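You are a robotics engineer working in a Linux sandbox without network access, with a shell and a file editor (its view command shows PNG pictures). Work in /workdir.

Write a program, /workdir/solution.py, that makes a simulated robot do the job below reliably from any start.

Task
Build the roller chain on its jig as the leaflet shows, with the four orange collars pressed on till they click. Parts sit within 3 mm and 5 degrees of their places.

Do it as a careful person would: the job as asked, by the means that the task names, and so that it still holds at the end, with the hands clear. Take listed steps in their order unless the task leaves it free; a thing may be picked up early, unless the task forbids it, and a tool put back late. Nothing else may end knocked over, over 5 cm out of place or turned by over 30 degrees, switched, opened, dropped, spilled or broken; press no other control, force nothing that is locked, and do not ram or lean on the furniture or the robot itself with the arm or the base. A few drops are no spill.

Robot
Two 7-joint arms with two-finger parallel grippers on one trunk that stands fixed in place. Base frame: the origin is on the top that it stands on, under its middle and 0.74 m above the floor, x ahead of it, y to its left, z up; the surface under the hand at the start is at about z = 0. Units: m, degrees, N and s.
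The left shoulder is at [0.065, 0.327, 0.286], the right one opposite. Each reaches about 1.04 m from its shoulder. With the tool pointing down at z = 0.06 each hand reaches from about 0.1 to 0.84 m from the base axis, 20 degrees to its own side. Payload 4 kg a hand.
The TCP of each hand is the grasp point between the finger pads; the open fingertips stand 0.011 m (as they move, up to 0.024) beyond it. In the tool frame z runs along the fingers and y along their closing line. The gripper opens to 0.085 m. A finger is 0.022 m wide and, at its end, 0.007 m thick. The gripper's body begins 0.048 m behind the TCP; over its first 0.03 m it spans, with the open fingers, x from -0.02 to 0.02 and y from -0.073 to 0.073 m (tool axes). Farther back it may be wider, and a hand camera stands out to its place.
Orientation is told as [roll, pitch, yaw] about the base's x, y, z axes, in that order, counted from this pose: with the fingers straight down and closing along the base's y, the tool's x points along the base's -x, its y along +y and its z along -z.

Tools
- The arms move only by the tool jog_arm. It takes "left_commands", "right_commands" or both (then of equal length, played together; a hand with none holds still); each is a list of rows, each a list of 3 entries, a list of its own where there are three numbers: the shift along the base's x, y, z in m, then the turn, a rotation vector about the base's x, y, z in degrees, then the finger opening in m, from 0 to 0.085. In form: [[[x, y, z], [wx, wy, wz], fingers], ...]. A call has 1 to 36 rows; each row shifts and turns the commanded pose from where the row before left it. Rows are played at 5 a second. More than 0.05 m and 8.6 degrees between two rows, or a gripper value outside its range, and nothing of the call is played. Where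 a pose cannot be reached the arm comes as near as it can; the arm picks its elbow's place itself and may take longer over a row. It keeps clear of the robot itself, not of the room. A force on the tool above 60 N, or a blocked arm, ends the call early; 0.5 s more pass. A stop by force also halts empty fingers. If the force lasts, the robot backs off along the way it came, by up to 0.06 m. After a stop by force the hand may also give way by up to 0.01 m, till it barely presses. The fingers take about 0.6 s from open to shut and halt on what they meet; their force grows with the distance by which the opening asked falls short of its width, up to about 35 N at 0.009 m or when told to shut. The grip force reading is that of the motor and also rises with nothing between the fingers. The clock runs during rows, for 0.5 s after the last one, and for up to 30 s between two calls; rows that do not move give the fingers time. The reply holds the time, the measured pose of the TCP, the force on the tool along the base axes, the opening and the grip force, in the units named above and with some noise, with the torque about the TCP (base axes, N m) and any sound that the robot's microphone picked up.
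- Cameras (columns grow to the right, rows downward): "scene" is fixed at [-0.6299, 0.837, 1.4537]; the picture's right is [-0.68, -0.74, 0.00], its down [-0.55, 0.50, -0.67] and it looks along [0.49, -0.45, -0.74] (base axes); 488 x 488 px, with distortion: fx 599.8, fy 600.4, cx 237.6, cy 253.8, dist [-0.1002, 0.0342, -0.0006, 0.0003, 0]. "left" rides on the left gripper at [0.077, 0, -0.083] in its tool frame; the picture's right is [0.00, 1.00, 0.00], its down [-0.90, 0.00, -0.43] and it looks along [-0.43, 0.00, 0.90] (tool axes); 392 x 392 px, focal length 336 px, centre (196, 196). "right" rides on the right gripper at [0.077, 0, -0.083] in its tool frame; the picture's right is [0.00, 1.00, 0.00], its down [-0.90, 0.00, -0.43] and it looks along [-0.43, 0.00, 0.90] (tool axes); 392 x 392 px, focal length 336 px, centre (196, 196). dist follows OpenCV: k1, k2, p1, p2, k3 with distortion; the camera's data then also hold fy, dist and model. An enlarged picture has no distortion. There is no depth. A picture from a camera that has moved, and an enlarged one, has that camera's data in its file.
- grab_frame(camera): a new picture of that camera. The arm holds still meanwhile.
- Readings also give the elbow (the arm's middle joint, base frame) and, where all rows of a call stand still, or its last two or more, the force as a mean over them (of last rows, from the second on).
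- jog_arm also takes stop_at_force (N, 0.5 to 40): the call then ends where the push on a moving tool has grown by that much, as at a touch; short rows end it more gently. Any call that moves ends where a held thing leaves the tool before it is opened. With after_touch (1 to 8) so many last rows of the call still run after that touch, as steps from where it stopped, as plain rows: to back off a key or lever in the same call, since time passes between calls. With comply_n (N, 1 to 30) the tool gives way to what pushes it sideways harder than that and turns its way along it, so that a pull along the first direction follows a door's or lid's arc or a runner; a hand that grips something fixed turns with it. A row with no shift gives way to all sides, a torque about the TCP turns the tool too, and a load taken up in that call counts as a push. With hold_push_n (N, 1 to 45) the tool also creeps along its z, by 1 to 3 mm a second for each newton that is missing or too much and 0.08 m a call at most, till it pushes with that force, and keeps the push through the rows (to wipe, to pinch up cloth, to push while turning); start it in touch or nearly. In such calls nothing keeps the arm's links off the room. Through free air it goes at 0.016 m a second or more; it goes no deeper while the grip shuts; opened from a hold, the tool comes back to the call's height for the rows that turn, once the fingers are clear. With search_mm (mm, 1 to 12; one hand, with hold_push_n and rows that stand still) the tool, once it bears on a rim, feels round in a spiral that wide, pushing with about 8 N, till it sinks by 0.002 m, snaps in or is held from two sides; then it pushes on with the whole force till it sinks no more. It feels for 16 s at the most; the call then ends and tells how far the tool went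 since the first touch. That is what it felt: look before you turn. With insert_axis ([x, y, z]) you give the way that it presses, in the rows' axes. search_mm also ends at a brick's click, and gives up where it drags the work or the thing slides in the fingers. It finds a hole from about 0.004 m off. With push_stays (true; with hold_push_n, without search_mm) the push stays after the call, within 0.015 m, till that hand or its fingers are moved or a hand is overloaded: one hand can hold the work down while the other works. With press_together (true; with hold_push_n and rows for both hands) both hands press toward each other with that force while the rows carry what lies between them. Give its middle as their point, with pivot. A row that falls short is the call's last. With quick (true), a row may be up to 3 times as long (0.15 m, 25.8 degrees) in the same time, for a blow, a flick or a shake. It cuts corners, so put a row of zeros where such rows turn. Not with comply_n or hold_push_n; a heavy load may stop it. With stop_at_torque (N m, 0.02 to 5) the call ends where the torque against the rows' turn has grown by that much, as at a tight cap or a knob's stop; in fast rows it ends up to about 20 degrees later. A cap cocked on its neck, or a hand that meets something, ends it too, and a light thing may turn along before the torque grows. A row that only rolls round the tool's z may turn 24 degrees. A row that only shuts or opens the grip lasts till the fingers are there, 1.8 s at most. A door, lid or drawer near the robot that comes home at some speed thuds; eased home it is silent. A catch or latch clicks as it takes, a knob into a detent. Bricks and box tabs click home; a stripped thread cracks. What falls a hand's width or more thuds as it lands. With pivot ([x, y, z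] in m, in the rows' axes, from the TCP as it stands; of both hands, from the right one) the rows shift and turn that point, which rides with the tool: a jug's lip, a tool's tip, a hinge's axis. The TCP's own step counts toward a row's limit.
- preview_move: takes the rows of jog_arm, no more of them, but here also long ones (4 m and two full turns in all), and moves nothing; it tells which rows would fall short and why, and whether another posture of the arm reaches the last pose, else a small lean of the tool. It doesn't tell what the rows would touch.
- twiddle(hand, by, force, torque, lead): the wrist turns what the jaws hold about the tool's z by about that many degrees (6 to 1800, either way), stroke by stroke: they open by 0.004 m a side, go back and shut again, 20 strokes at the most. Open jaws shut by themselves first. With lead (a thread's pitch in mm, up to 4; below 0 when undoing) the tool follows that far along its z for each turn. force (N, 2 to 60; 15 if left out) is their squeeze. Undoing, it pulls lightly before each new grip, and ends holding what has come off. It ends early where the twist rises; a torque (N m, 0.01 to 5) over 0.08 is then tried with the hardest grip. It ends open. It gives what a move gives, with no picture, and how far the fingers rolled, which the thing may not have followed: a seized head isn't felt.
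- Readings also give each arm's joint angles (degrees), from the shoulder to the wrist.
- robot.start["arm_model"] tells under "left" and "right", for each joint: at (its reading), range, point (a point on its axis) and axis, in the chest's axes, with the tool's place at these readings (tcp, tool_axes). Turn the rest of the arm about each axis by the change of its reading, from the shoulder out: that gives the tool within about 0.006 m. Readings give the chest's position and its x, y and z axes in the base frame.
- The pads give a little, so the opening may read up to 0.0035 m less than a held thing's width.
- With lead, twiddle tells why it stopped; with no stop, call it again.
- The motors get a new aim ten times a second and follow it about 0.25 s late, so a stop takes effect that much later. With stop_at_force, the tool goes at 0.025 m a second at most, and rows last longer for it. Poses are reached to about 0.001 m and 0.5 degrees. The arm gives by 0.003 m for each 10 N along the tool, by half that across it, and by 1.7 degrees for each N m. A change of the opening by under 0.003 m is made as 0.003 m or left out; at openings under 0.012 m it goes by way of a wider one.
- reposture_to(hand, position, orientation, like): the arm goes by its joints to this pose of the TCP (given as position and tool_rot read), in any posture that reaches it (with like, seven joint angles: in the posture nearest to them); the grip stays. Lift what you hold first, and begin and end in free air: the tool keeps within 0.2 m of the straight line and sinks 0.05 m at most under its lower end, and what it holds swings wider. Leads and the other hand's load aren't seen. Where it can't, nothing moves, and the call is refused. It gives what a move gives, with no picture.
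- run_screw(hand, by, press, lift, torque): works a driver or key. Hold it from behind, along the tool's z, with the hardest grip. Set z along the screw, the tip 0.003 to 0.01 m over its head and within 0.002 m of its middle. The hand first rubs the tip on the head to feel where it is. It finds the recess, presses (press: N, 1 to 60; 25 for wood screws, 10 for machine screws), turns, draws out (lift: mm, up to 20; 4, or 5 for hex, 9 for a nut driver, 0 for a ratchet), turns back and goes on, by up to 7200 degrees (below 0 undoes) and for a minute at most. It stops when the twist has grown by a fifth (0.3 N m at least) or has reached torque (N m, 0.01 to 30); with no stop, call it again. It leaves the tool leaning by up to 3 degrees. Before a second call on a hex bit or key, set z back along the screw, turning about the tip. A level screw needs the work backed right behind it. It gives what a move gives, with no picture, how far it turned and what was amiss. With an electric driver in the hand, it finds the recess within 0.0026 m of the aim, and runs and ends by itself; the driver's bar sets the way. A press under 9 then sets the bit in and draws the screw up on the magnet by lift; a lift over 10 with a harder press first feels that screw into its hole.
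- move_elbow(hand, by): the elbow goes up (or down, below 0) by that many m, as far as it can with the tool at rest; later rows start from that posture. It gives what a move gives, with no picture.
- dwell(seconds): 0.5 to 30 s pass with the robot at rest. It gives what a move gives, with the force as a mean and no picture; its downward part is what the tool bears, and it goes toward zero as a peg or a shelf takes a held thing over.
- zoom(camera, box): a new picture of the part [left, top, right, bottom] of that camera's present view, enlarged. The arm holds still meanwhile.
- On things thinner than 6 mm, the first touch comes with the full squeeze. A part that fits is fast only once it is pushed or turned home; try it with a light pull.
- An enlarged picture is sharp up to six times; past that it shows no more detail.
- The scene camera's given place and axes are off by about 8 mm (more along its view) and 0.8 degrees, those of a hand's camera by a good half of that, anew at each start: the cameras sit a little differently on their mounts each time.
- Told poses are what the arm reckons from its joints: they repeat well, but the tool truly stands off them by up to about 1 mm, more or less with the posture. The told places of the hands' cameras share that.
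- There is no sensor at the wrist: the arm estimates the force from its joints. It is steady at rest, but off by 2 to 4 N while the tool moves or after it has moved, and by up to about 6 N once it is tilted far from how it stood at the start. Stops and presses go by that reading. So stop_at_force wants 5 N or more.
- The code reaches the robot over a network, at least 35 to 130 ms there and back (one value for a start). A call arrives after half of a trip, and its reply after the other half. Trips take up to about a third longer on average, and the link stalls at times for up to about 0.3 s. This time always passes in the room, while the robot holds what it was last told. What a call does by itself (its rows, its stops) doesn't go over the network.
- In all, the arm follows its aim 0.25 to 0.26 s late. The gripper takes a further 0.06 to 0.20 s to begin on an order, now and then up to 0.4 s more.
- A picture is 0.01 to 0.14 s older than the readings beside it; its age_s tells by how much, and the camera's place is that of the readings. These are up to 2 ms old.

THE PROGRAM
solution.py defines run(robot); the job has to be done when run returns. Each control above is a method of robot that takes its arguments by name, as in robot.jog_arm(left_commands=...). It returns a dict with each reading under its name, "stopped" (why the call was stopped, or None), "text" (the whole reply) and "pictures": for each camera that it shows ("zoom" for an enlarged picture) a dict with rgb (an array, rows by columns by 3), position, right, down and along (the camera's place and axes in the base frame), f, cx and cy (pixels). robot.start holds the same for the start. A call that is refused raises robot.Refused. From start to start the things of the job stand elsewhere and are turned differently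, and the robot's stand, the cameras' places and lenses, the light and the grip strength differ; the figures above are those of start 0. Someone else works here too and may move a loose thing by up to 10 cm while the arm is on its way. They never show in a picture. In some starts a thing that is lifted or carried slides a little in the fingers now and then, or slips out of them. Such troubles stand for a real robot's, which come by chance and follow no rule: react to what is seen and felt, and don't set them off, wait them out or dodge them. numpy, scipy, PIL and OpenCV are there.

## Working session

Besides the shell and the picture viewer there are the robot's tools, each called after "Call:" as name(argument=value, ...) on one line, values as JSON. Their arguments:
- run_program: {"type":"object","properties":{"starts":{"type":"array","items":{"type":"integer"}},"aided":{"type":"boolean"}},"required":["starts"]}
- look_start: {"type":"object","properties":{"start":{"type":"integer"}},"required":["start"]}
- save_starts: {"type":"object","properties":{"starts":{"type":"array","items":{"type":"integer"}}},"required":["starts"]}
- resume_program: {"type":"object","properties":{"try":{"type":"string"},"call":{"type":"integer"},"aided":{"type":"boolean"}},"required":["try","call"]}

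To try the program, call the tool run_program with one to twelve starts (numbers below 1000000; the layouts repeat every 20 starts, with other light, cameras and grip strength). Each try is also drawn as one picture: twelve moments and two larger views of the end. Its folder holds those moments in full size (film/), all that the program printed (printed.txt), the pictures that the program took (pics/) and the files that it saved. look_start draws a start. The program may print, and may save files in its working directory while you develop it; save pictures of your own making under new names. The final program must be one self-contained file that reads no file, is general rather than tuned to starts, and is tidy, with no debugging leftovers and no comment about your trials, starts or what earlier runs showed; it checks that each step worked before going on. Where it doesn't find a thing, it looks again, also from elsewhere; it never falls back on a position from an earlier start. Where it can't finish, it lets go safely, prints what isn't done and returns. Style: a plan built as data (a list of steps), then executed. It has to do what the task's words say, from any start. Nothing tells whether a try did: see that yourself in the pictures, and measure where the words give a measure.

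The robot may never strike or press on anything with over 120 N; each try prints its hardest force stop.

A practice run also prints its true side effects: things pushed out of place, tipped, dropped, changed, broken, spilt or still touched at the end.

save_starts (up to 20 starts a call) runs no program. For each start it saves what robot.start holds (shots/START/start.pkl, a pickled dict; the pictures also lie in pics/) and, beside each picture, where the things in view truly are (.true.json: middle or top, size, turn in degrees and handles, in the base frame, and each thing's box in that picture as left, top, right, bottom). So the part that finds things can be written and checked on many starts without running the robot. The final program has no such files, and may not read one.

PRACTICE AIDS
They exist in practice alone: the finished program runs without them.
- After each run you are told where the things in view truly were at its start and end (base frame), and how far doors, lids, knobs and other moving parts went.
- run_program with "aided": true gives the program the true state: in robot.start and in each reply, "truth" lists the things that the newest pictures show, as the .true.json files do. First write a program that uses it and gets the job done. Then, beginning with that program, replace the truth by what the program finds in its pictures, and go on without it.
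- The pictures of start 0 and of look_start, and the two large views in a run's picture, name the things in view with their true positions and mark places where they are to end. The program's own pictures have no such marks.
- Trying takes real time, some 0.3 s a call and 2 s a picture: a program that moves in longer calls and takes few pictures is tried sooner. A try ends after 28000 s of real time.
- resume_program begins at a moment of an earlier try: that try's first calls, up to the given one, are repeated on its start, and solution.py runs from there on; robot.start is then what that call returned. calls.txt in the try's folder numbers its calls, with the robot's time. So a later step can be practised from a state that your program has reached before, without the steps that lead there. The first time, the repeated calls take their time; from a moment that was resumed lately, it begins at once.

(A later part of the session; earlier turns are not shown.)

```bash
cd /workdir; grep -v found runs/014_start11/log.txt | cut -c1-260 | head -90
```

```text
[c25   v16    40.0] jig [267.9, 18.7, 0.0] 90.10321490159448 stand [550.0, 20.0, 0.0] 2.792702365713282
[c45   v25    82.3] mount right [0.5, -1.3, 8.1] [ 0.1317  0.2674 -0.1468] jig [270.1, 20.1, 0.1] 90.09 [0.97 0.95 0.93 0.94 0.91 0.73 0.84 0.89 0.92]
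[c65   v34   129.0] mount left [3.7, -3.1, 5.3] [-0.101   0.0688  0.0063] jig [270.3, 20.2, -0.2] 89.95 [0.72 0.78 0.94 0.9  0.79 0.95 0.89 0.91 0.92]
[c65   v34   129.0] STEP pin 1 62
[c65   v34   129.0]   grasp 2.0 left <[363.1, 362.2, 53.6] y-90.0 l0.0 r0.0>
[c69   v36   169.6]    pinpoint [363.1, 363.1, 9.5] -0.2 0.9 err[0.1, 0.1, -0.5] tilt 0
[c70   v36   171.3]    miss 2.0 <[361.4, 363.7, 96.1] y-90.0 l0.1 r-0.1> <[363.0, 363.3, 94.9] y-90.0 l0.0 r0.0>
[c71   v36   172.7]    miss 0.8 <[363.1, 362.5, 95.0] y-90.0 l0.1 r-0.1> <[363.0, 363.3, 94.9] y-90.0 l0.0 r0.0>
[c72   v36   174.1]    miss 1.0 <[363.6, 363.4, 94.1] y-90.0 l0.1 r-0.1> <[363.0, 363.3, 94.9] y-90.0 l0.0 r0.0>
[c74   v36   179.0]    gripped 11.9 31.6 [1.1, 0.3, 1.3] miss [-1.1, -0.2, 0.3]
[c75   v36   181.2]   seating 0.6 <[269.2, -54.5, 62.3] y-119.1 l-0.0 r0.1>
[c77   v37   186.0]    held 0.77 73 moved [0.5, -1.2, -0.7] [-0.4  0.3  0. ] err[0.6, 0.9, 0.2] tilt 1
[c78   v38   186.0]    support spike 1 0.9 61 [-75.1, -0.2, 35.2] 0.1
[c80   v39   188.4]    held 0.75 74 moved [0.1, 0.0, -0.1] [-0.1  0.   0. ] err[0.6, 0.8, 0.5] tilt 0
[c81   v39   190.3]    miss 1.8 <[268.5, -56.2, 82.3] y-119.2 l-0.4 r0.0> <[270.2, -55.7, 82.7] y-119.1 l-0.3 r-0.3>
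[c82   v39   191.7]    start [0.0, 0.0, 21.4] [0.2, 0.5, 0.0]
[c83   v39   195.5]    end [0.5, 0.4, 0.4] [-0.5, 1.4, 1.3] [0.01, -0.05, 0.12] 11.9
[c87   v40   200.8]    inspect 0.87 155 [-0.1, -0.3, -0.1] 0.3 0.0 err[0.4, 0.1, 0.0] tilt 0
[c87   v40   200.8] STEP pin 2 68
[c87   v40   200.8]   grasp 1.6 left <[364.5, 312.3, 54.8] y-120.0 l0.0 r0.0>
[c91   v42   210.6]    pinpoint [364.6, 310.9, 9.7] -0.2 0.93 err[0.6, -0.1, -0.3] tilt 0
[c92   v42   212.2]    miss 1.1 <[364.0, 310.2, 94.7] y-119.9 l0.2 r0.0> <[364.6, 311.0, 94.4] y-120.0 l0.0 r0.0>
[c95   v42   218.6]    gripped 11.9 32.0 [-0.9, 1.9, 0.9] miss [0.5, -0.0, -0.2]
[c96   v42   220.8]   seating 0.2 <[270.8, -4.8, 61.8] y-119.4 l-0.2 r-0.0>
[c98   v43   224.8]    held 0.83 72 moved [0.7, 0.3, -0.2] [ 0.   0.1 -0. ] err[0.2, 0.9, 0.0] tilt 0
[c99   v44   224.8]    support spike 2 0.88 61 [-24.9, -0.0, 35.2] 0.1
[c101  v45   227.2]    held 0.77 72 moved [0.1, -0.0, -0.1] [-0.   0.2  0. ] err[1.1, 0.5, 0.2] tilt 0
[c102  v45   229.1]    miss 1.0 <[270.8, -5.1, 82.1] y-119.4 l-0.6 r0.1> <[270.1, -5.3, 82.7] y-119.4 l-0.5 r-0.0>
[c103  v45   230.5]    miss 0.8 <[269.9, -4.7, 83.1] y-119.4 l-0.6 r0.1> <[270.1, -5.3, 82.7] y-119.4 l-0.5 r-0.0>
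[c104  v45   231.8]    start [0.3, -0.3, 21.4] [-0.5, 0.8, -0.1]
[c105  v45   235.6]    end [0.2, 0.2, 0.1] [-0.1, 1.3, 2.0] [0.05, 0.06, 0.19] 11.9
[c109  v46   240.8]    inspect 0.87 155 [-0.5, -0.4, -0.3] 0.2 0.0 err[0.3, 0.3, 0.0] tilt 0
[c109  v46   240.8] STEP pin 3 73
[c109  v46   240.8]   grasp 1.9 left <[363.0, 415.9, 47.0] y-120.0 l0.0 r0.0>
[c113  v48   251.2]    pinpoint [361.7, 415.1, 9.5] 0.2 0.93 err[-0.3, 0.1, -0.5] tilt 0
[c114  v48   252.9]    miss 1.1 <[362.2, 415.0, 94.8] y-119.9 l0.0 r-0.1> <[361.8, 415.3, 93.9] y-120.0 l0.0 r0.0>
[c117  v48   259.2]    gripped 11.9 31.9 [-0.5, 0.4, 1.3] miss [0.1, -0.7, -0.5]
[c118  v48   261.4]   seating 0.5 <[270.4, 44.5, 61.5] y-119.8 l0.1 r-0.2>
[c120  v49   265.8]    held 0.83 73 moved [0.5, 0.3, -0.2] [ 0.2  0.1 -0. ] err[0.9, 0.4, 0.1] tilt 0
[c121  v50   265.8]    support spike 3 0.88 61 [24.8, 0.1, 35.2] 0.1
[c123  v51   268.3]    held 0.74 74 moved [0.1, -0.0, -0.1] [-0.1  0.1  0. ] err[0.2, 0.2, -0.1] tilt 0
[c124  v51   270.2]    start [-0.1, -0.1, 20.9] [1.0, 0.5, 0.4]
[c125  v51   274.0]    end [0.3, 0.4, 0.4] [-0.2, 0.3, 1.8] [0.04, 0.06, 0.14] 11.9
[c129  v52   279.2]    inspect 0.86 155 [0.0, -0.2, -0.1] 0.2 0.0 err[0.3, -0.0, 0.0] tilt 0
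[c129  v52   279.2] STEP pin 4 78
[c129  v52   279.2]   grasp 2.6 left <[366.8, 257.3, 44.8] y-120.0 l0.0 r0.0>
[c133  v54   287.8]    pinpoint [365.8, 259.0, 9.4] -0.3 0.92 err[-0.2, 0.0, -0.6] tilt 0
[c136  v54   294.4]    gripped 11.9 31.5 [0.4, 0.5, 3.4] miss [0.3, -0.2, -0.1]
[c137  v54   296.6]   seating 0.9 <[270.7, 95.0, 61.9] y-118.9 l0.1 r-0.2>
[c139  v55   299.8]    held 0.75 72 moved [0.6, 0.3, -0.5] [ 0.2  0.3 -0. ] err[0.5, 0.7, 0.4] tilt 0
[c140  v56   299.8]    support spike 4 0.88 61 [74.9, 0.2, 35.2] 0.1
[c142  v57   302.4]    held 0.8 71 moved [0.0, -0.0, -0.0] [-0.1 -0.1  0. ] err[0.7, 1.1, 0.9] tilt 0
[c143  v57   304.3]    miss 0.8 <[270.8, 94.3, 82.5] y-118.8 l-0.2 r0.0> <[270.0, 94.5, 82.5] y-118.9 l-0.0 r-0.1>
[c144  v57   305.6]    start [-0.2, 0.4, 21.3] [0.0, 0.4, 0.5]
[c145  v57   309.4]    end [0.4, 0.5, 0.5] [0.5, 0.9, 1.2] [-0.13, 0.16, 0.21] 11.9
[c149  v58   314.6]    inspect 0.87 155 [-0.3, -0.2, -0.2] 0.2 0.0 err[0.2, 0.1, 0.0] tilt 0
[c149  v58   314.6] STEP lower plate 1-2 83
[c149  v58   314.6]   grasp 43.2 right <[257.1, -351.2, 37.6] y-107.2 l-24.0 r0.0>
[c152  v59   327.2] TROUBLE the outer plate is not where it was
```

```bash
cd /workdir; ls; wc -l src/*.py; cat mk.sh body.py off.py; cat src/a_head.py src/b_shapes.py
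```

```text
__pycache__
body.py
devlib.py
k2.py
kin.py
layouts.json
mk.sh
mont.py
off.py
pics
plates_near.py
runs
shots
solution.py
src
start0
t1.py
t2.py
t3.py
t4.py
t5.py
tmp
   86 src/a_head.py
  154 src/b_shapes.py
  104 src/c_parts.py
  293 src/d_vision.py
   49 src/dev.py
  197 src/e_arm.py
  167 src/f_job.py
   27 src/g_plan.py
  216 src/h_work.py
 1293 total
#!/bin/sh
cd /workdir && cat src/[a-y]_*.py src/dev.py ${1:-body.py} > solution.py && python3 -m py_compile solution.py && echo built
def run(robot):
    robot = Spy(robot)
    job = Job(robot)
    try:
        job.prepare()
        for step in PLAN:
            job.carry_out(step)
        job.travel(PARKS[job.arm.side])
    except Trouble as t:
        log('TROUBLE', t); print('TROUBLE', t)
import os
os.environ['OFFLINE']='1'
import glob
src=''.join(open(f).read() for f in sorted(glob.glob('/workdir/src/[a-y]_*.py')))+open('/workdir/src/dev.py').read()
exec(compile(src,'all','exec'),globals())
from mont import mont
"""Builds the roller chain on its jig: pins, lower plates, inner links, upper plates, collars, pegs.

Parts are found and measured by fitting outline models to the hand cameras' pictures. Every part is
measured before the grip, again in the fingers, and once more in its seat before the next step begins.
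Lengths are in m and angles in degrees; the tables of shapes are in mm.
"""
import functools
import itertools
import math
from collections import namedtuple

import cv2
import numpy as np
from scipy.spatial.transform import Rotation

MM = 0.001
UP = np.array([0.0, 0.0, 1.0])


class Trouble(Exception):
    """A move or a check that failed; the step that met it may try again."""


# ---------------------------------------------------------------- geometry

def turn(axis, degrees):
    """Rotation matrix about the axis 'x', 'y' or 'z'."""
    c, s = math.cos(math.radians(degrees)), math.sin(math.radians(degrees))
    return np.array({'x': [[1, 0, 0], [0, c, -s], [0, s, c]],
                     'y': [[c, 0, s], [0, 1, 0], [-s, 0, c]],
                     'z': [[c, -s, 0], [s, c, 0], [0, 0, 1]]}[axis], float)


def unit(v):
    return v / np.maximum(np.linalg.norm(v, axis=-1, keepdims=True), 1e-12)


def heading(v):
    return math.degrees(math.atan2(v[1], v[0]))


def level(yaw):
    """The horizontal unit vector with that heading."""
    return turn('z', yaw)[:, 0]


def wrap(angle, period=360.0):
    return (angle + period / 2) % period - period / 2


def apart(a, b):
    """Horizontal distance."""
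    return math.hypot(a[0] - b[0], a[1] - b[1])


class Pose:
    """A rigid placement: rotation matrix R and origin t."""

    def __init__(self, t=(0, 0, 0), R=None):
        self.t = np.array(t, float)
        self.R = np.eye(3) if R is None else np.array(R, float)

    def __mul__(self, other):
        return Pose(self.t + self.R @ other.t, self.R @ other.R)

    def __call__(self, points):
        return np.asarray(points) @ self.R.T + self.t

    def inverse(self):
        return Pose(-self.R.T @ self.t, self.R.T)

    def shifted(self, by):
        return Pose(self.t + by, self.R)

    def nudged(self, twist, axes):
        """Shifted by twist[:3] and turned about its origin by twist[3:] (radians), both in the given axes."""
        return Pose(self.t + axes @ twist[:3], Rotation.from_rotvec(axes @ twist[3:]).as_matrix() @ self.R)

    @property
    def yaw(self):
        return heading(self.R[:, 0])

    @property
    def tilt(self):
        return math.degrees(math.acos(np.clip(self.R[2, 2], -1, 1)))


# ---------------------------------------------------------------- shapes

def block(z0, z1, r, hx=0.0, hy=0.0, x=0.0, y=0.0):
    """An upright prism on a rectangle of half sizes hx, hy grown by r: a cylinder, a link plate or a box."""
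    return np.array([x, y, hx, hy, r, z0, z1]) * MM


def rim(z, r, hx=0.0, hy=0.0, x=0.0):
    """A level edge with the outline of a block."""
    return block(z, z, r, hx, hy, x)


def rim_points(shape, spacing):
    """Points and tangents along a rim."""
    x, y, hx, hy, r, z, _ = shape
    points, tangents = [], []
    corners = np.array([[hx, hy], [-hx, hy], [-hx, -hy], [hx, -hy]])
    for k in range(4):
        n = max(3, round(r * math.pi / 2 / spacing)) if r else 0
        a = (k + (np.arange(n) + 0.5) / max(n, 1)) * math.pi / 2
        points.append(corners[k] + r * np.c_[np.cos(a), np.sin(a)])
        tangents.append(np.c_[-np.sin(a), np.cos(a)])
        side = corners[(k + 1) % 4] - corners[k]
        n = round(np.linalg.norm(side) / spacing / 2)
        share = (np.arange(n)[:, None] + 0.5) / max(n, 1)
        points.append(corners[k] + r * level(90 * (k + 1))[:2] + share * side)
        tangents.append(np.tile(unit(side), (n, 1)))
    points, tangents = np.vstack(points) + (x, y), np.vstack(tangents)
    return np.c_[points, np.full(len(points), z)], np.c_[tangents, np.zeros(len(points))]


def flank_points(shape, eye, spacing):
    """Points and tangents along the two upright lines where a block's side turns away from the eye."""
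    x, y, hx, hy, r, z0, z1 = shape
    corners = np.array([[hx, hy], [-hx, hy], [-hx, -hy], [hx, -hy]]) + (x, y) - eye[:2]
    reach = np.linalg.norm(corners, axis=1)
    n = int((z1 - z0) / spacing / 1.5)
    if n < 2 or reach.min() < r + 2 * MM:
        return np.zeros((0, 3)), np.zeros((0, 3))
    middle = math.atan2(y - eye[1], x - eye[0])
    bearing = wrap(np.arctan2(corners[:, 1], corners[:, 0]) - middle, 2 * math.pi)
    points = []
    for sign in (1, -1):
        graze = bearing + sign * np.arcsin(r / reach)
        k = np.argmax(sign * graze)
        foot = eye[:2] + math.sqrt(reach[k] ** 2 - r * r) * level(math.degrees(middle + graze[k]))[:2]
        points.append(np.c_[np.tile(foot, (n, 1)), z0 + (np.arange(n) + 0.5) / n * (z1 - z0)])
    return np.vstack(points), np.tile(UP, (2 * n, 1))


def outside(flat, shape):
    """Signed level distance of points from a block's outline."""
    x, y, hx, hy, r = shape[:5]
    beyond = np.abs(flat - (x, y)) - (hx, hy)
    return np.linalg.norm(beyond.clip(0), axis=-1) + beyond.max(-1).clip(None, 0) - r


class Shape:
    """Solid blocks, and the rims and flanks that show as edges in a picture."""

    def __init__(self, blocks, rims=(), flanks=(), spacing=1.2 * MM):
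        self.blocks, self.rims, self.flanks, self.spacing = list(blocks), list(rims), list(flanks), spacing
        sampled = [rim_points(shape, spacing) for shape in rims] or [(np.zeros((0, 3)),) * 2]
        self.points, self.tangents = (np.vstack(part) for part in zip(*sampled))
        extents = np.array([[b[0] + s * (b[2] + b[4]), b[1] + s * (b[3] + b[4]), b[5 if s < 0 else 6]]
                            for b in self.blocks for s in (-1, 1)])
        self.corners = np.array(list(itertools.product(*zip(extents.min(0), extents.max(0)))))
        self.middle, self.size = self.corners.mean(0), np.ptp(self.corners, axis=0)

    @classmethod
    def of(cls, members):
        """One shape made of several, each given with its place."""
        return cls(*([item + (x, y, 0, 0, 0, z, z) for shape, (x, y, z) in members for item in getattr(shape, name)]
                     for name in ('blocks', 'rims', 'flanks')), spacing=0.8 * MM)

    def edges(self, eye):
        parts = [(self.points, self.tangents)] + [flank_points(b, eye, self.spacing) for b in self.flanks]
        return tuple(np.vstack(part) for part in zip(*parts))

    def hides(self, points, eye, grow):
        """Which points lie behind the blocks, grown by so much, as seen from the eye."""
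        hidden = np.zeros(len(points), bool)
        rays = eye - points
        rays[np.abs(rays) < 1e-9] = 1e-9
        for shape in self.blocks:
            x, y, hx, hy, r, z0, z1 = shape
            low = np.array([x - hx - r, y - hy - r, z0]) - grow
            high = np.array([x + hx + r, y + hy + r, z1]) + grow
            a, b = (low - points) / rays, (high - points) / rays
            enter, leave = np.minimum(a, b).max(1).clip(0), np.maximum(a, b).min(1).clip(None, 1)
            k = np.flatnonzero((enter < leave) & ~hidden)
            if len(k):
                steps = enter[k, None] + (leave - enter)[k, None] * np.linspace(0.02, 0.98, 9)
                hidden[k] = outside(points[k, None, :2] + steps[..., None] * rays[k, None, :2], shape).min(1) < grow
        return hidden

    def distance(self, points):
        """Least distance of the points from the blocks; below zero if one lies inside."""
        return min(np.maximum(outside(points[:, :2], b), np.maximum(b[5] - points[:, 2], points[:, 2] - b[6])).min()
                   for b in self.blocks)

    def skin(self):
        """Points on the sides of the blocks, closer together on the thin ones."""
        points = []
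        for shape in self.blocks:
            spacing = np.clip(min(shape[2:4]) + shape[4], 4 * MM, 12 * MM)
            ring = rim_points(shape, spacing / 2)[0]
            for z in np.linspace(shape[5], shape[6], 2 + int((shape[6] - shape[5]) / spacing)):
                points.append(np.c_[ring[:, :2], np.full(len(ring), z)])
        return np.vstack(points)


Body = namedtuple('Body', 'shape pose')


def clearance(body, others):
    """Least distance between a body and the others."""
    points = body.pose(body.shape.skin)
    return min((other.shape.distance(other.pose.inverse()(points)) for other in others), default=math.inf)


def height_range(body):
    heights = body.pose(body.shape.skin)[:, 2]
    return heights.min(), heights.max()


def fingertip(opening):
    """How far the fingertips stand beyond the TCP."""
    return 0.024 - 0.057 + math.sqrt(0.057 ** 2 - (opening / 2 - 0.006) ** 2)


@functools.lru_cache(maxsize=None)
def hand_shape(opening_mm, whole):
    """The fingers in the tool frame; if whole, with the gripper's body, the camera and the wrist."""
    half, tip = opening_mm / 2, fingertip(opening_mm * MM) / MM
    blocks = [part for s in (1, -1) for part in (
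        block(tip - 40, tip, 0.5, 10.5, 3.4, y=s * (half + 3.9)),
        block(tip - 46, tip - 6, 0.5, 8.5, 3, y=s * (half + 10.5)),
        block(-80, tip - 40, 2, 15, 16, y=s * (half + 18)))]
    if whole:
        blocks += [block(-100, -46, 4, 15, min(73, half + 52)), block(-350, -97, 46),
                   block(-125, -80, 3, 11, 17, x=-42), block(-120, -82, 3, 27, 19, x=68),
                   block(-220, -128, 10, 12, 36, x=58)]
    return Shape(blocks)


def fingers(tool, opening):
    return Body(hand_shape(round(opening / MM), False), tool)


def hand(tool, opening):
    return Body(hand_shape(round(opening / MM), True), tool)
```

```bash
cd /workdir; cat src/c_parts.py src/d_vision.py
```

```text
# ---------------------------------------------------------------- the things of the job

def is_dark(r, g, b):
    return (np.maximum(np.maximum(r, g), b) < 105) & (g < 1.25 * r + 12) & (r < 1.3 * b + 12)


def is_orange(r, g, b):
    return (r > 1.35 * g) & (r > 2.2 * b) & (r > 70)


def is_blue(r, g, b):
    return (b > 1.3 * g) & (b > 1.5 * r) & (b > 50)


def is_brass(r, g, b):
    return (g > 0.78 * r) & (r > 0.85 * g) & (((g > 1.35 * b) & (g > 70)) | (g > 205))


def is_steel(r, g, b):
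    return (r > 0.68 * np.maximum(g, b)) & (b > 0.75 * r) & (g > 50)


def is_paper(r, g, b):
    return (r > 0.78 * np.maximum(g, b)) & (b > 0.72 * r) & (g > 125)


def is_table(r, g, b):
    return (r < 0.72 * g) & (g > 35)


def ring(radius, z, count=8):
    return [(radius * level(360 * k / count) + z * UP) * MM for k in range(count)]


def row(z):
    return [np.array([x, y, z]) * MM for x in (-12, 0, 12) for y in (-7, 7)]


class Kind:
    """A kind of part, with its origin in the middle of its foot and its own x along its length.

    colour: the test that the picture passes at the spots. rests: heights of the foot where it is laid out.
    width: across the grip. grip_height: of the grasp point. grip_depth: of the fingertips beyond that point.
    """

    def __init__(self, name, shape, colour, spots, rests, width=0, grip_height=0, grip_depth=0):
        self.name, self.shape, self.colour, self.spots = name, shape, colour, np.array(spots)
        self.rests = [z * MM for z in rests]
        self.width, self.grip_height, self.grip_depth = width * MM, grip_height * MM, grip_depth * MM
        self.round = abs(shape.size[0] - shape.size[1]) < MM
        self.height = shape.size[2]
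        self.opening = self.width + (22 if self.round else 16) * MM


PIN = Kind('pin', Shape(
    [block(0, 4.4, 9.4), block(4.4, 47.1, 5.9), block(47.1, 48, 5.1)],
    [rim(4.5, 9.5), rim(4.5, 6), rim(47.15, 6), rim(48, 5.17), rim(47.4, 2.45)],
    [block(6, 43, 6)]), is_dark, ring(7.8, 4.5), (10, 0), 12, 34, 14)
PLATE = Kind('outer plate', Shape(
    [block(0, 4, 13.5, 25)],
    [rim(4, 13.7, 25), rim(4, 6.5, x=25), rim(4, 6.5, x=-25)], spacing=1.6 * MM),
    is_brass, row(4), (20, 10, 0), 28, 2, 5)
LINK = Kind('inner link', Shape(
    [block(0, 4.3, 13.8, 25), block(27.3, 30.9, 13.8, 25), block(4, 28, 13, x=25), block(4, 28, 13, x=-25)],
    [rim(30.9, 13.9, 25), rim(30.85, 6.6, x=25), rim(30.85, 6.6, x=-25), rim(0.5, 13.85, 25)], spacing=1.6 * MM),
    is_dark, row(30), (0, 10), 28, 15, 13)
COLLAR = Kind('collar', Shape(
    [block(0, 8.3, 9.9), block(8.3, 9, 9.3)],
    [rim(9, 9.42), rim(8.34, 10), rim(0.3, 10), rim(9, 4.37)],
    [block(0.5, 8.3, 10)]), is_orange, ring(7, 8), (10, 0), 20, 4.5, 3.3)
PEG = Kind('peg', Shape(
    [block(0, 23, 2.2), block(23, 50.9, 7.4), block(50.9, 53, 5.9)],
    [rim(53, 6), rim(50.9, 7.5), rim(22.9, 7.5)],
    [block(24, 50, 7.5), block(2, 22, 2.2)]), is_blue, ring(3, 46), (13,), 15, 40, 12)
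POST = Kind('post', Shape(
    [block(0, 8.8, 11.9), block(8.8, 15.5, 5.6), block(15.5, 21, 3.7)],
    [rim(8.85, 12.05), rim(21, 3.74), rim(8.85, 5.7)],
    [block(9, 15.5, 5.68), block(0.5, 8.5, 12)]), is_steel, ring(9, 8.8), (18,))
SPIKE = Kind('spike', Shape(
    [block(0, 13, 2.2), block(13, 17.2, 0.7)],
    [rim(17.2, 0.77), rim(0.2, 2.3)], [block(0.5, 13, 2.27)], spacing=0.5 * MM), is_steel, ring(1, 8), (18,))
PARTS = (PIN, PLATE, LINK, COLLAR, PEG)

JIG_TOP = 18 * MM
JIG_BAR = Shape([block(0, 18, 0, 160, 32)])
FIXTURES = {'post A': (POST, -125), 'spike 1': (SPIKE, -75), 'spike 2': (SPIKE, -25),
            'spike 3': (SPIKE, 25), 'spike 4': (SPIKE, 75), 'post B': (POST, 125)}
JIG_PEGS = Shape.of([(kind.shape, (along * MM, 0, JIG_TOP)) for kind, along in FIXTURES.values()])

STAND_WIDTH, STAND_SLANT = 0.42, 55
STAND_FACE = Shape([block(-12, 0, 0, 150, 212, x=150)])
STAND_BACK = Shape([block(0, 245, 0, 15, 212, x=185), block(0, 10, 0, 100, 212, x=100)])

Part = namedtuple('Part', 'kind pose')
Part.shape = property(lambda part: part.kind.shape)
Part.middle = property(lambda part: part.pose(part.kind.shape.middle))


def overlap(part, other):
    """Whether two parts take up the same room, so that they cannot both be there."""
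    return apart(part.middle, other.middle) < 0.08 and clearance(part, [other]) < -1.5 * MM or (
        part.kind is other.kind and math.dist(part.middle, other.middle) < 0.016)

# ---------------------------------------------------------------- vision

Fit = namedtuple('Fit', 'pose score count')


FOCAL, PIXELS = 336.1, 392
CAMERA_ON_TOOL = Pose((0.077, 0, -0.083), turn('y', -25.5) @ turn('z', 90))


class Sight:
    """What a hand camera at some place can see past its own fingers."""

    def __init__(self, tool, mount, opening, focal=FOCAL, centre=(PIXELS / 2, PIXELS / 2)):
        self.tool, self.fingers = tool, fingers(tool, opening)
        self.focal, self.centre = focal, np.array(centre) - 0.5
        self.set_mount(mount)

    def set_mount(self, mount):
        """Places the camera: the mount is how it sits off its nominal place on the tool."""
        self.camera = self.tool * CAMERA_ON_TOOL * mount

    def project(self, points):
        local = self.camera.inverse()(points)
        depth = np.maximum(local[..., 2], 1e-3)
        return self.centre + self.focal * local[..., :2] / depth[..., None], depth

    def ray(self, pixels):
        flat = (np.asarray(pixels, float) - self.centre) / self.focal
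        return np.concatenate([flat, np.ones_like(flat[..., :1])], axis=-1) @ self.camera.R.T

    def at_height(self, pixels, z):
        ray = self.ray(pixels)
        return self.camera.t + ray * ((z - self.camera.t[2]) / np.minimum(ray[..., 2:], -1e-3))

    def clear(self, points, others=(), margin=3):
        """Which points are in the picture and hidden neither by the fingers nor by the other bodies."""
        pixels, depth = self.project(points)
        clear = (depth > 0.02) & (pixels.min(1) > margin) & (pixels.max(1) < PIXELS - 1 - margin)
        for body, grow in [(self.fingers, 1.2 * MM)] + [(other, -0.1 * MM) for other in others]:
            back = body.pose.inverse()
            clear[clear] = ~body.shape.hides(back(points[clear]), back(self.camera.t), grow)
        return clear

    def outline(self, body, others=()):
        """The body's visible edge points: places, pixels, unit normals in the picture, depths."""
        points, tangents = body.shape.edges(body.pose.inverse()(self.camera.t))
        points, tangents = body.pose(points), tangents @ body.pose.R.T
        keep = self.clear(points, [body, *others])
        points, tangents = points[keep], tangents[keep]
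        pixels, depth = self.project(points)
        along = unit(self.project(points + 1e-4 * tangents)[0] - pixels)
        return points, pixels, np.c_[-along[:, 1], along[:, 0]], depth


class View(Sight):
    """A hand camera's picture."""

    def __init__(self, picture, mount, tcp, opening):
        axes = np.column_stack([picture['right'], picture['down'], picture['along']])
        tool = Pose(tcp, Rotation.from_matrix(axes).as_matrix() @ CAMERA_ON_TOOL.R.T)
        super().__init__(tool, mount, opening, picture['f'], (picture['cx'], picture['cy']))
        rgb = np.asarray(picture['rgb'], np.float32)
        self.rgb = cv2.GaussianBlur(rgb, (0, 0), 0.8)
        self.smooth = cv2.GaussianBlur(20 * np.sqrt(rgb + 12), (0, 0), 0.8)
        self.fields = {}

    def colours(self, points):
        """Red, green and blue where the points show."""
        return self.sample(self.rgb, self.project(points)[0]).T

    def sample(self, image, pixels):
        flat = pixels.reshape(len(pixels), -1, 2).astype(np.float32)
        values = cv2.remap(image, flat[..., 0], flat[..., 1], cv2.INTER_LINEAR, borderMode=cv2.BORDER_REPLICATE)
        return values.reshape(*pixels.shape[:-1], -1)

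    def edge_offsets(self, pixels, normals, width):
        """For each point, the offset in pixels to the likeliest edge along its normal, and that edge's weight."""
        reach = math.ceil(width) + 2
        steps = np.arange(-reach, reach + 1.0)
        tangents = np.c_[normals[:, 1], -normals[:, 0]]
        line = pixels[:, None] + steps[:, None] * normals[:, None]
        profile = sum(self.sample(self.smooth, line + k * tangents[:, None]) for k in (-1.5, 0, 1.5)) / 3
        slope = np.linalg.norm(profile[:, 2:] - profile[:, :-2], axis=2) / 2
        before, here, after = slope[:, :-2], slope[:, 1:-1], slope[:, 2:]
        steps = steps[2:-2]
        merit = np.sqrt(here) * ((here >= before) & (here > after)) * np.exp(-(steps / width) ** 2)
        rows, best = np.arange(len(pixels)), merit.argmax(1)
        a, b, c = before[rows, best], here[rows, best], after[rows, best]
        offsets = steps[best] + (0.5 * (a - c) / np.minimum(a - 2 * b + c, -1e-6)).clip(-0.5, 0.5)
        return offsets, (merit.max(1) > 0) * b ** 2 / (b ** 2 + 4.0 ** 2)

    def field(self, shrink):
        """Edge directions as doubled angles, of length up to 1, in the picture shrunk by a whole factor."""
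        if shrink not in self.fields:
            side = PIXELS // shrink
            small = cv2.resize(self.smooth[:side * shrink, :side * shrink], (side, side), interpolation=cv2.INTER_AREA)
            dx, dy = (cv2.Sobel(small, cv2.CV_32F, *order, scale=1 / 8) for order in ((1, 0), (0, 1)))
            xx, yy, xy = (dx * dx).sum(2), (dy * dy).sum(2), (dx * dy).sum(2)
            field = np.dstack([xx - yy, 2 * xy]) / (xx + yy + 5.0 ** 2)[..., None]
            self.fields[shrink] = cv2.GaussianBlur(field, (0, 0), 0.6)
        return self.fields[shrink]


def doubled(normals):
    return np.c_[normals[:, 0] ** 2 - normals[:, 1] ** 2, 2 * normals[:, 0] * normals[:, 1]]


def sweep(view, shape, poses, reach, others=(), slide=UP, least=0.1):
    """Tries the poses at all shifts up to reach, square to slide; returns the peaks (merit, pose), best first."""
    found = []
    for pose in poses:
        points, pixels, normals, depth = view.outline(Body(shape, pose), others)
        if len(points) < 12:
            continue
        scale = view.focal / depth.mean()
        shrink = max(1, round(scale * shape.spacing / 2))
        span = math.ceil(reach * scale / shrink)
        cells = np.round((pixels + 0.5) / shrink - 0.5).astype(int)
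        low, high = cells.min(0), cells.max(0) + 1
        template = np.zeros((*(high - low)[::-1], 2), np.float32)
        np.add.at(template, tuple((cells - low).T[::-1]), doubled(normals) / (len(points) + 8))
        field = np.pad(view.field(shrink), ((span, span + 2), (span, span + 2), (0, 0)))
        merit = cv2.matchTemplate(field[low[1]:high[1] + 2 * span, low[0]:high[0] + 2 * span], template, cv2.TM_CCORR)
        window = np.ones((2 * round(8 * MM * scale / shrink) + 1,) * 2, np.uint8)
        v, u = np.nonzero((merit > least) & (merit >= cv2.dilate(merit, window)))
        middle = points.mean(0)
        rays = view.ray(view.project(middle)[0] + shrink * np.c_[u - span, v - span])
        moved = view.camera.t + rays * ((middle - view.camera.t) @ slide / (rays @ slide))[:, None]
        found += [(value, pose.shifted(place - middle)) for value, place in zip(merit[v, u], moved)]
    return sorted(found, key=lambda item: -item[0])


def edge_equations(view, body, others, width):
    """One equation for each edge point: place, its pull per m of shift, offset in m, weight and agreement."""
    points, pixels, normals, depth = view.outline(body, others)
    if len(points) == 0:
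        return points, points, depth, depth, depth
    scale = view.focal / depth
    window = max(1.8, width * scale.mean())
    offsets, strength = view.edge_offsets(pixels, normals, window)
    slant = (normals * (pixels - view.centre)).sum(1) / view.focal
    pull = np.c_[normals, -slant] @ view.camera.R.T
    weight = strength / (1 + (offsets / (0.45 * window)) ** 2) ** 2
    aligned = (view.sample(view.field(1), pixels + offsets[:, None] * normals) * doubled(normals)).sum(1) > 0.05
    agreement = strength * aligned * (np.abs(offsets) < np.maximum(0.9, 0.3 * MM * scale))
    return points, pull, offsets / scale, weight, agreement


def twist_rows(points, pull, origin, axes):
    return np.c_[pull @ axes, np.cross(points - origin, pull) @ axes]


def spread(shift, angle):
    """How far a pose is expected to be off: three shifts in mm and three turns in degrees."""
    return np.r_[np.array(shift) * MM, np.radians(angle)]


EDGE_NOISE = 0.25 * MM
WIDTHS = (1.5 * MM, 1.0 * MM, 0.7 * MM, 0.5 * MM, 0.35 * MM, 0.35 * MM)
STANDING = spread((10, 10, 0.4), (0.1, 0.1, 10))
SPOTTED = spread((10, 10, 2), (0.1, 0.1, 10))


def refine(views, shape, pose, sigma=STANDING, others=(), axes=np.eye(3), widths=WIDTHS):
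    """Fits a shape's edges to the pictures' edges; the score is the share of them that was found."""
    total, agreement = np.zeros(6), []
    for width in widths:
        parts = [edge_equations(view, Body(shape, pose), others, width) for view in views]
        points, pull, offset, weight, agreement = (np.concatenate(part) for part in zip(*parts))
        rows = twist_rows(points, pull, pose.t, axes)
        weighted = rows.T * weight / EDGE_NOISE ** 2
        step = np.linalg.solve(weighted @ rows + np.diag(sigma ** -2), weighted @ offset - total / sigma ** 2)
        total += step
        pose = pose.nudged(step, axes)
    return Fit(pose, sum(agreement) / (len(agreement) + 5), len(agreement))



def has_colour(view, part, others=()):
    """Whether most of the part's spots that are in sight show its colour."""
    spots = part.pose(part.kind.spots)
    spots = spots[view.clear(spots, others)]
    return len(spots) > 1 and part.kind.colour(*view.colours(spots)).mean() >= 0.5


def standing_poses(kind, place):
    """The ways in which a part may stand at a place."""
    yaws = [0] if kind.round else range(0, 180, 6)
    return [Pose((place[0], place[1], z), turn('z', yaw)) for z in kind.rests for yaw in yaws]


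def scan(view, kind, others=(), poses=standing_poses, least=0.58):
    """All parts of a kind that a picture shows, as fits, best first."""
    tile = PIXELS // 4
    wanted = kind.colour(*view.rgb.transpose(2, 0, 1))
    peaks = []
    for u, v in itertools.product(range(0, PIXELS, tile), repeat=2):
        rows, columns = np.nonzero(wanted[v:v + tile, u:u + tile])
        pixels = np.c_[columns + u, rows + v][::1 + len(rows) // 200]
        places = view.at_height(pixels, kind.rests[0] + kind.spots[0, 2])
        places = places[view.clear(places, others)]
        if len(places) >= 8:
            low, high = places.min(0), places.max(0)
            peaks += sweep(view, kind.shape, poses(kind, (low + high) / 2), (high - low).max() / 2 + 0.012, least=0.3)
    fits, tried = [], []
    for _, pose in sorted(peaks, key=lambda item: -item[0]):
        part = Part(kind, pose)
        if sum(apart(part.middle, place) < 0.016 for place in tried) < 3 and has_colour(view, part, others):
            tried.append(part.middle)
            fit = refine([view], kind.shape, pose, SPOTTED, others)
            if fit.score > least and fit.count > 0.3 * len(kind.shape.points):
                fits.append(fit)
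                tried += [part.middle] * 2
    return sorted(fits, key=lambda fit: -fit.score)


def locate(views, shape, poses, reach, sigma, others=(), axes=np.eye(3)):
    """The best fit that begins near one of the poses; the last view is the one that is searched."""
    starts = [pose for _, pose in sweep(views[-1], shape, poses, reach, others, axes[:, 2])[:3]] + poses[:1]
    fits = [refine(views, shape, pose, sigma, others, axes) for pose in starts]
    return max(fits, key=lambda fit: fit.score)


def find_stand(views):
    """The leaflet on its stand, as two bodies, from the corners of the paper that the views show on the table."""
    x, y = np.mgrid[0.1:0.8:0.005, -0.6:0.9:0.005]
    grid = np.c_[x.ravel(), y.ravel(), np.zeros(x.size)]
    paper, table = np.zeros((2, len(grid)), bool)
    for view in views:
        seen = view.clear(grid)
        colours = view.colours(grid[seen])
        paper[seen] |= is_paper(*colours)
        table[seen] |= is_table(*colours)
    mask = (paper & ~table).reshape(x.shape).astype(np.uint8)
    mask = cv2.morphologyEx(mask, cv2.MORPH_CLOSE, np.ones((3, 3), np.uint8))
    mask = cv2.morphologyEx(mask, cv2.MORPH_OPEN, np.ones((3, 3), np.uint8))
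    count, labels = cv2.connectedComponents(mask)
    best, stand = 0.08, []
    for label in range(1, count):
        cells = grid[labels.ravel() == label]
        left, right = (cells[np.argmax(side * cells[:, 1] - cells[:, 0])] for side in (1, -1))
        if len(cells) > 200 and abs(apart(left, right) - STAND_WIDTH) < best:
            best = abs(apart(left, right) - STAND_WIDTH)
            foot = Pose((left + right) / 2, turn('z', heading(left - right) - 90))
            stand = [Body(STAND_FACE, foot * Pose(R=turn('y', -STAND_SLANT))), Body(STAND_BACK, foot)]
    return stand


def jig_parts(pose):
    """The posts and spikes of a jig whose middle stands on the table at that pose."""
    return {name: Part(kind, pose * Pose((along * MM, 0, JIG_TOP))) for name, (kind, along) in FIXTURES.items()}


def find_jig(views):
    """The jig, as the pair of posts that has the right distance and the bar beneath it; None if there is none."""
    posts = [(fit, view) for view in views for fit in scan(view, POST)]
    best, jig = 0.0, None
    for (a, view_a), (b, view_b) in itertools.combinations(posts, 2):
        if abs(apart(a.pose.t, b.pose.t) - 0.25) < 0.02:
            pose = Pose((a.pose.t + b.pose.t) / 2 * (1, 1, 0), turn('z', heading(a.pose.t - b.pose.t)))
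            line = pose(np.array([[x, 0, 18] for x in range(-150, 151, 10)]) * MM)
            steel = np.concatenate([is_steel(*view.colours(line[view.clear(line)])) for view in (view_a, view_b)])
            merit = (a.score + b.score) * steel.mean() ** 2
            if steel.mean() > 0.5 and merit > best:
                best, jig = merit, pose
    return jig


def calibrate(views, jig):
    """The camera's mount and the jig's pose, from views of the jig that were taken with the nominal mount."""
    heights = [jig.shifted(z * MM * UP) for z in (0, -5, 5, -10, 10)]
    loose = spread((10, 10, 10), (0.1, 0.1, 3))
    seen = [locate([view], JIG_PEGS, heights, 0.025, loose).pose for view in views]
    sigma = np.r_[spread((20, 20, 0.3), (0.01, 0.01, 3)), spread((8, 8, 8), (0.6, 0.6, 0.6))]
    mount, total = Pose(), np.zeros(12)
    for width in (0.5 * MM,) * 2 + WIDTHS:
        normal, target, scores = np.diag(sigma ** -2), -total / sigma ** 2, []
        for view, apparent in zip(views, seen):
            points, pull, offset, weight, agreement = edge_equations(view, Body(JIG_PEGS, apparent), (), width)
            offset = offset + (pull * (points - (jig * apparent.inverse())(points))).sum(1)
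            rows = np.c_[twist_rows(points, pull, jig.t, np.eye(3)),
                         -twist_rows(points, pull, view.camera.t, view.tool.R @ CAMERA_ON_TOOL.R)]
            weighted = rows.T * weight / EDGE_NOISE ** 2
            normal, target = normal + weighted @ rows, target + weighted @ offset
            scores.append(sum(agreement) / (len(agreement) + 5))
        step = np.linalg.solve(normal, target)
        total += step
        jig, mount = jig.nudged(step[:6], np.eye(3)), mount.nudged(step[6:], np.eye(3))
        for view in views:
            view.set_mount(mount)
        seen = [jig] * len(views)
    return mount, jig, scores
```

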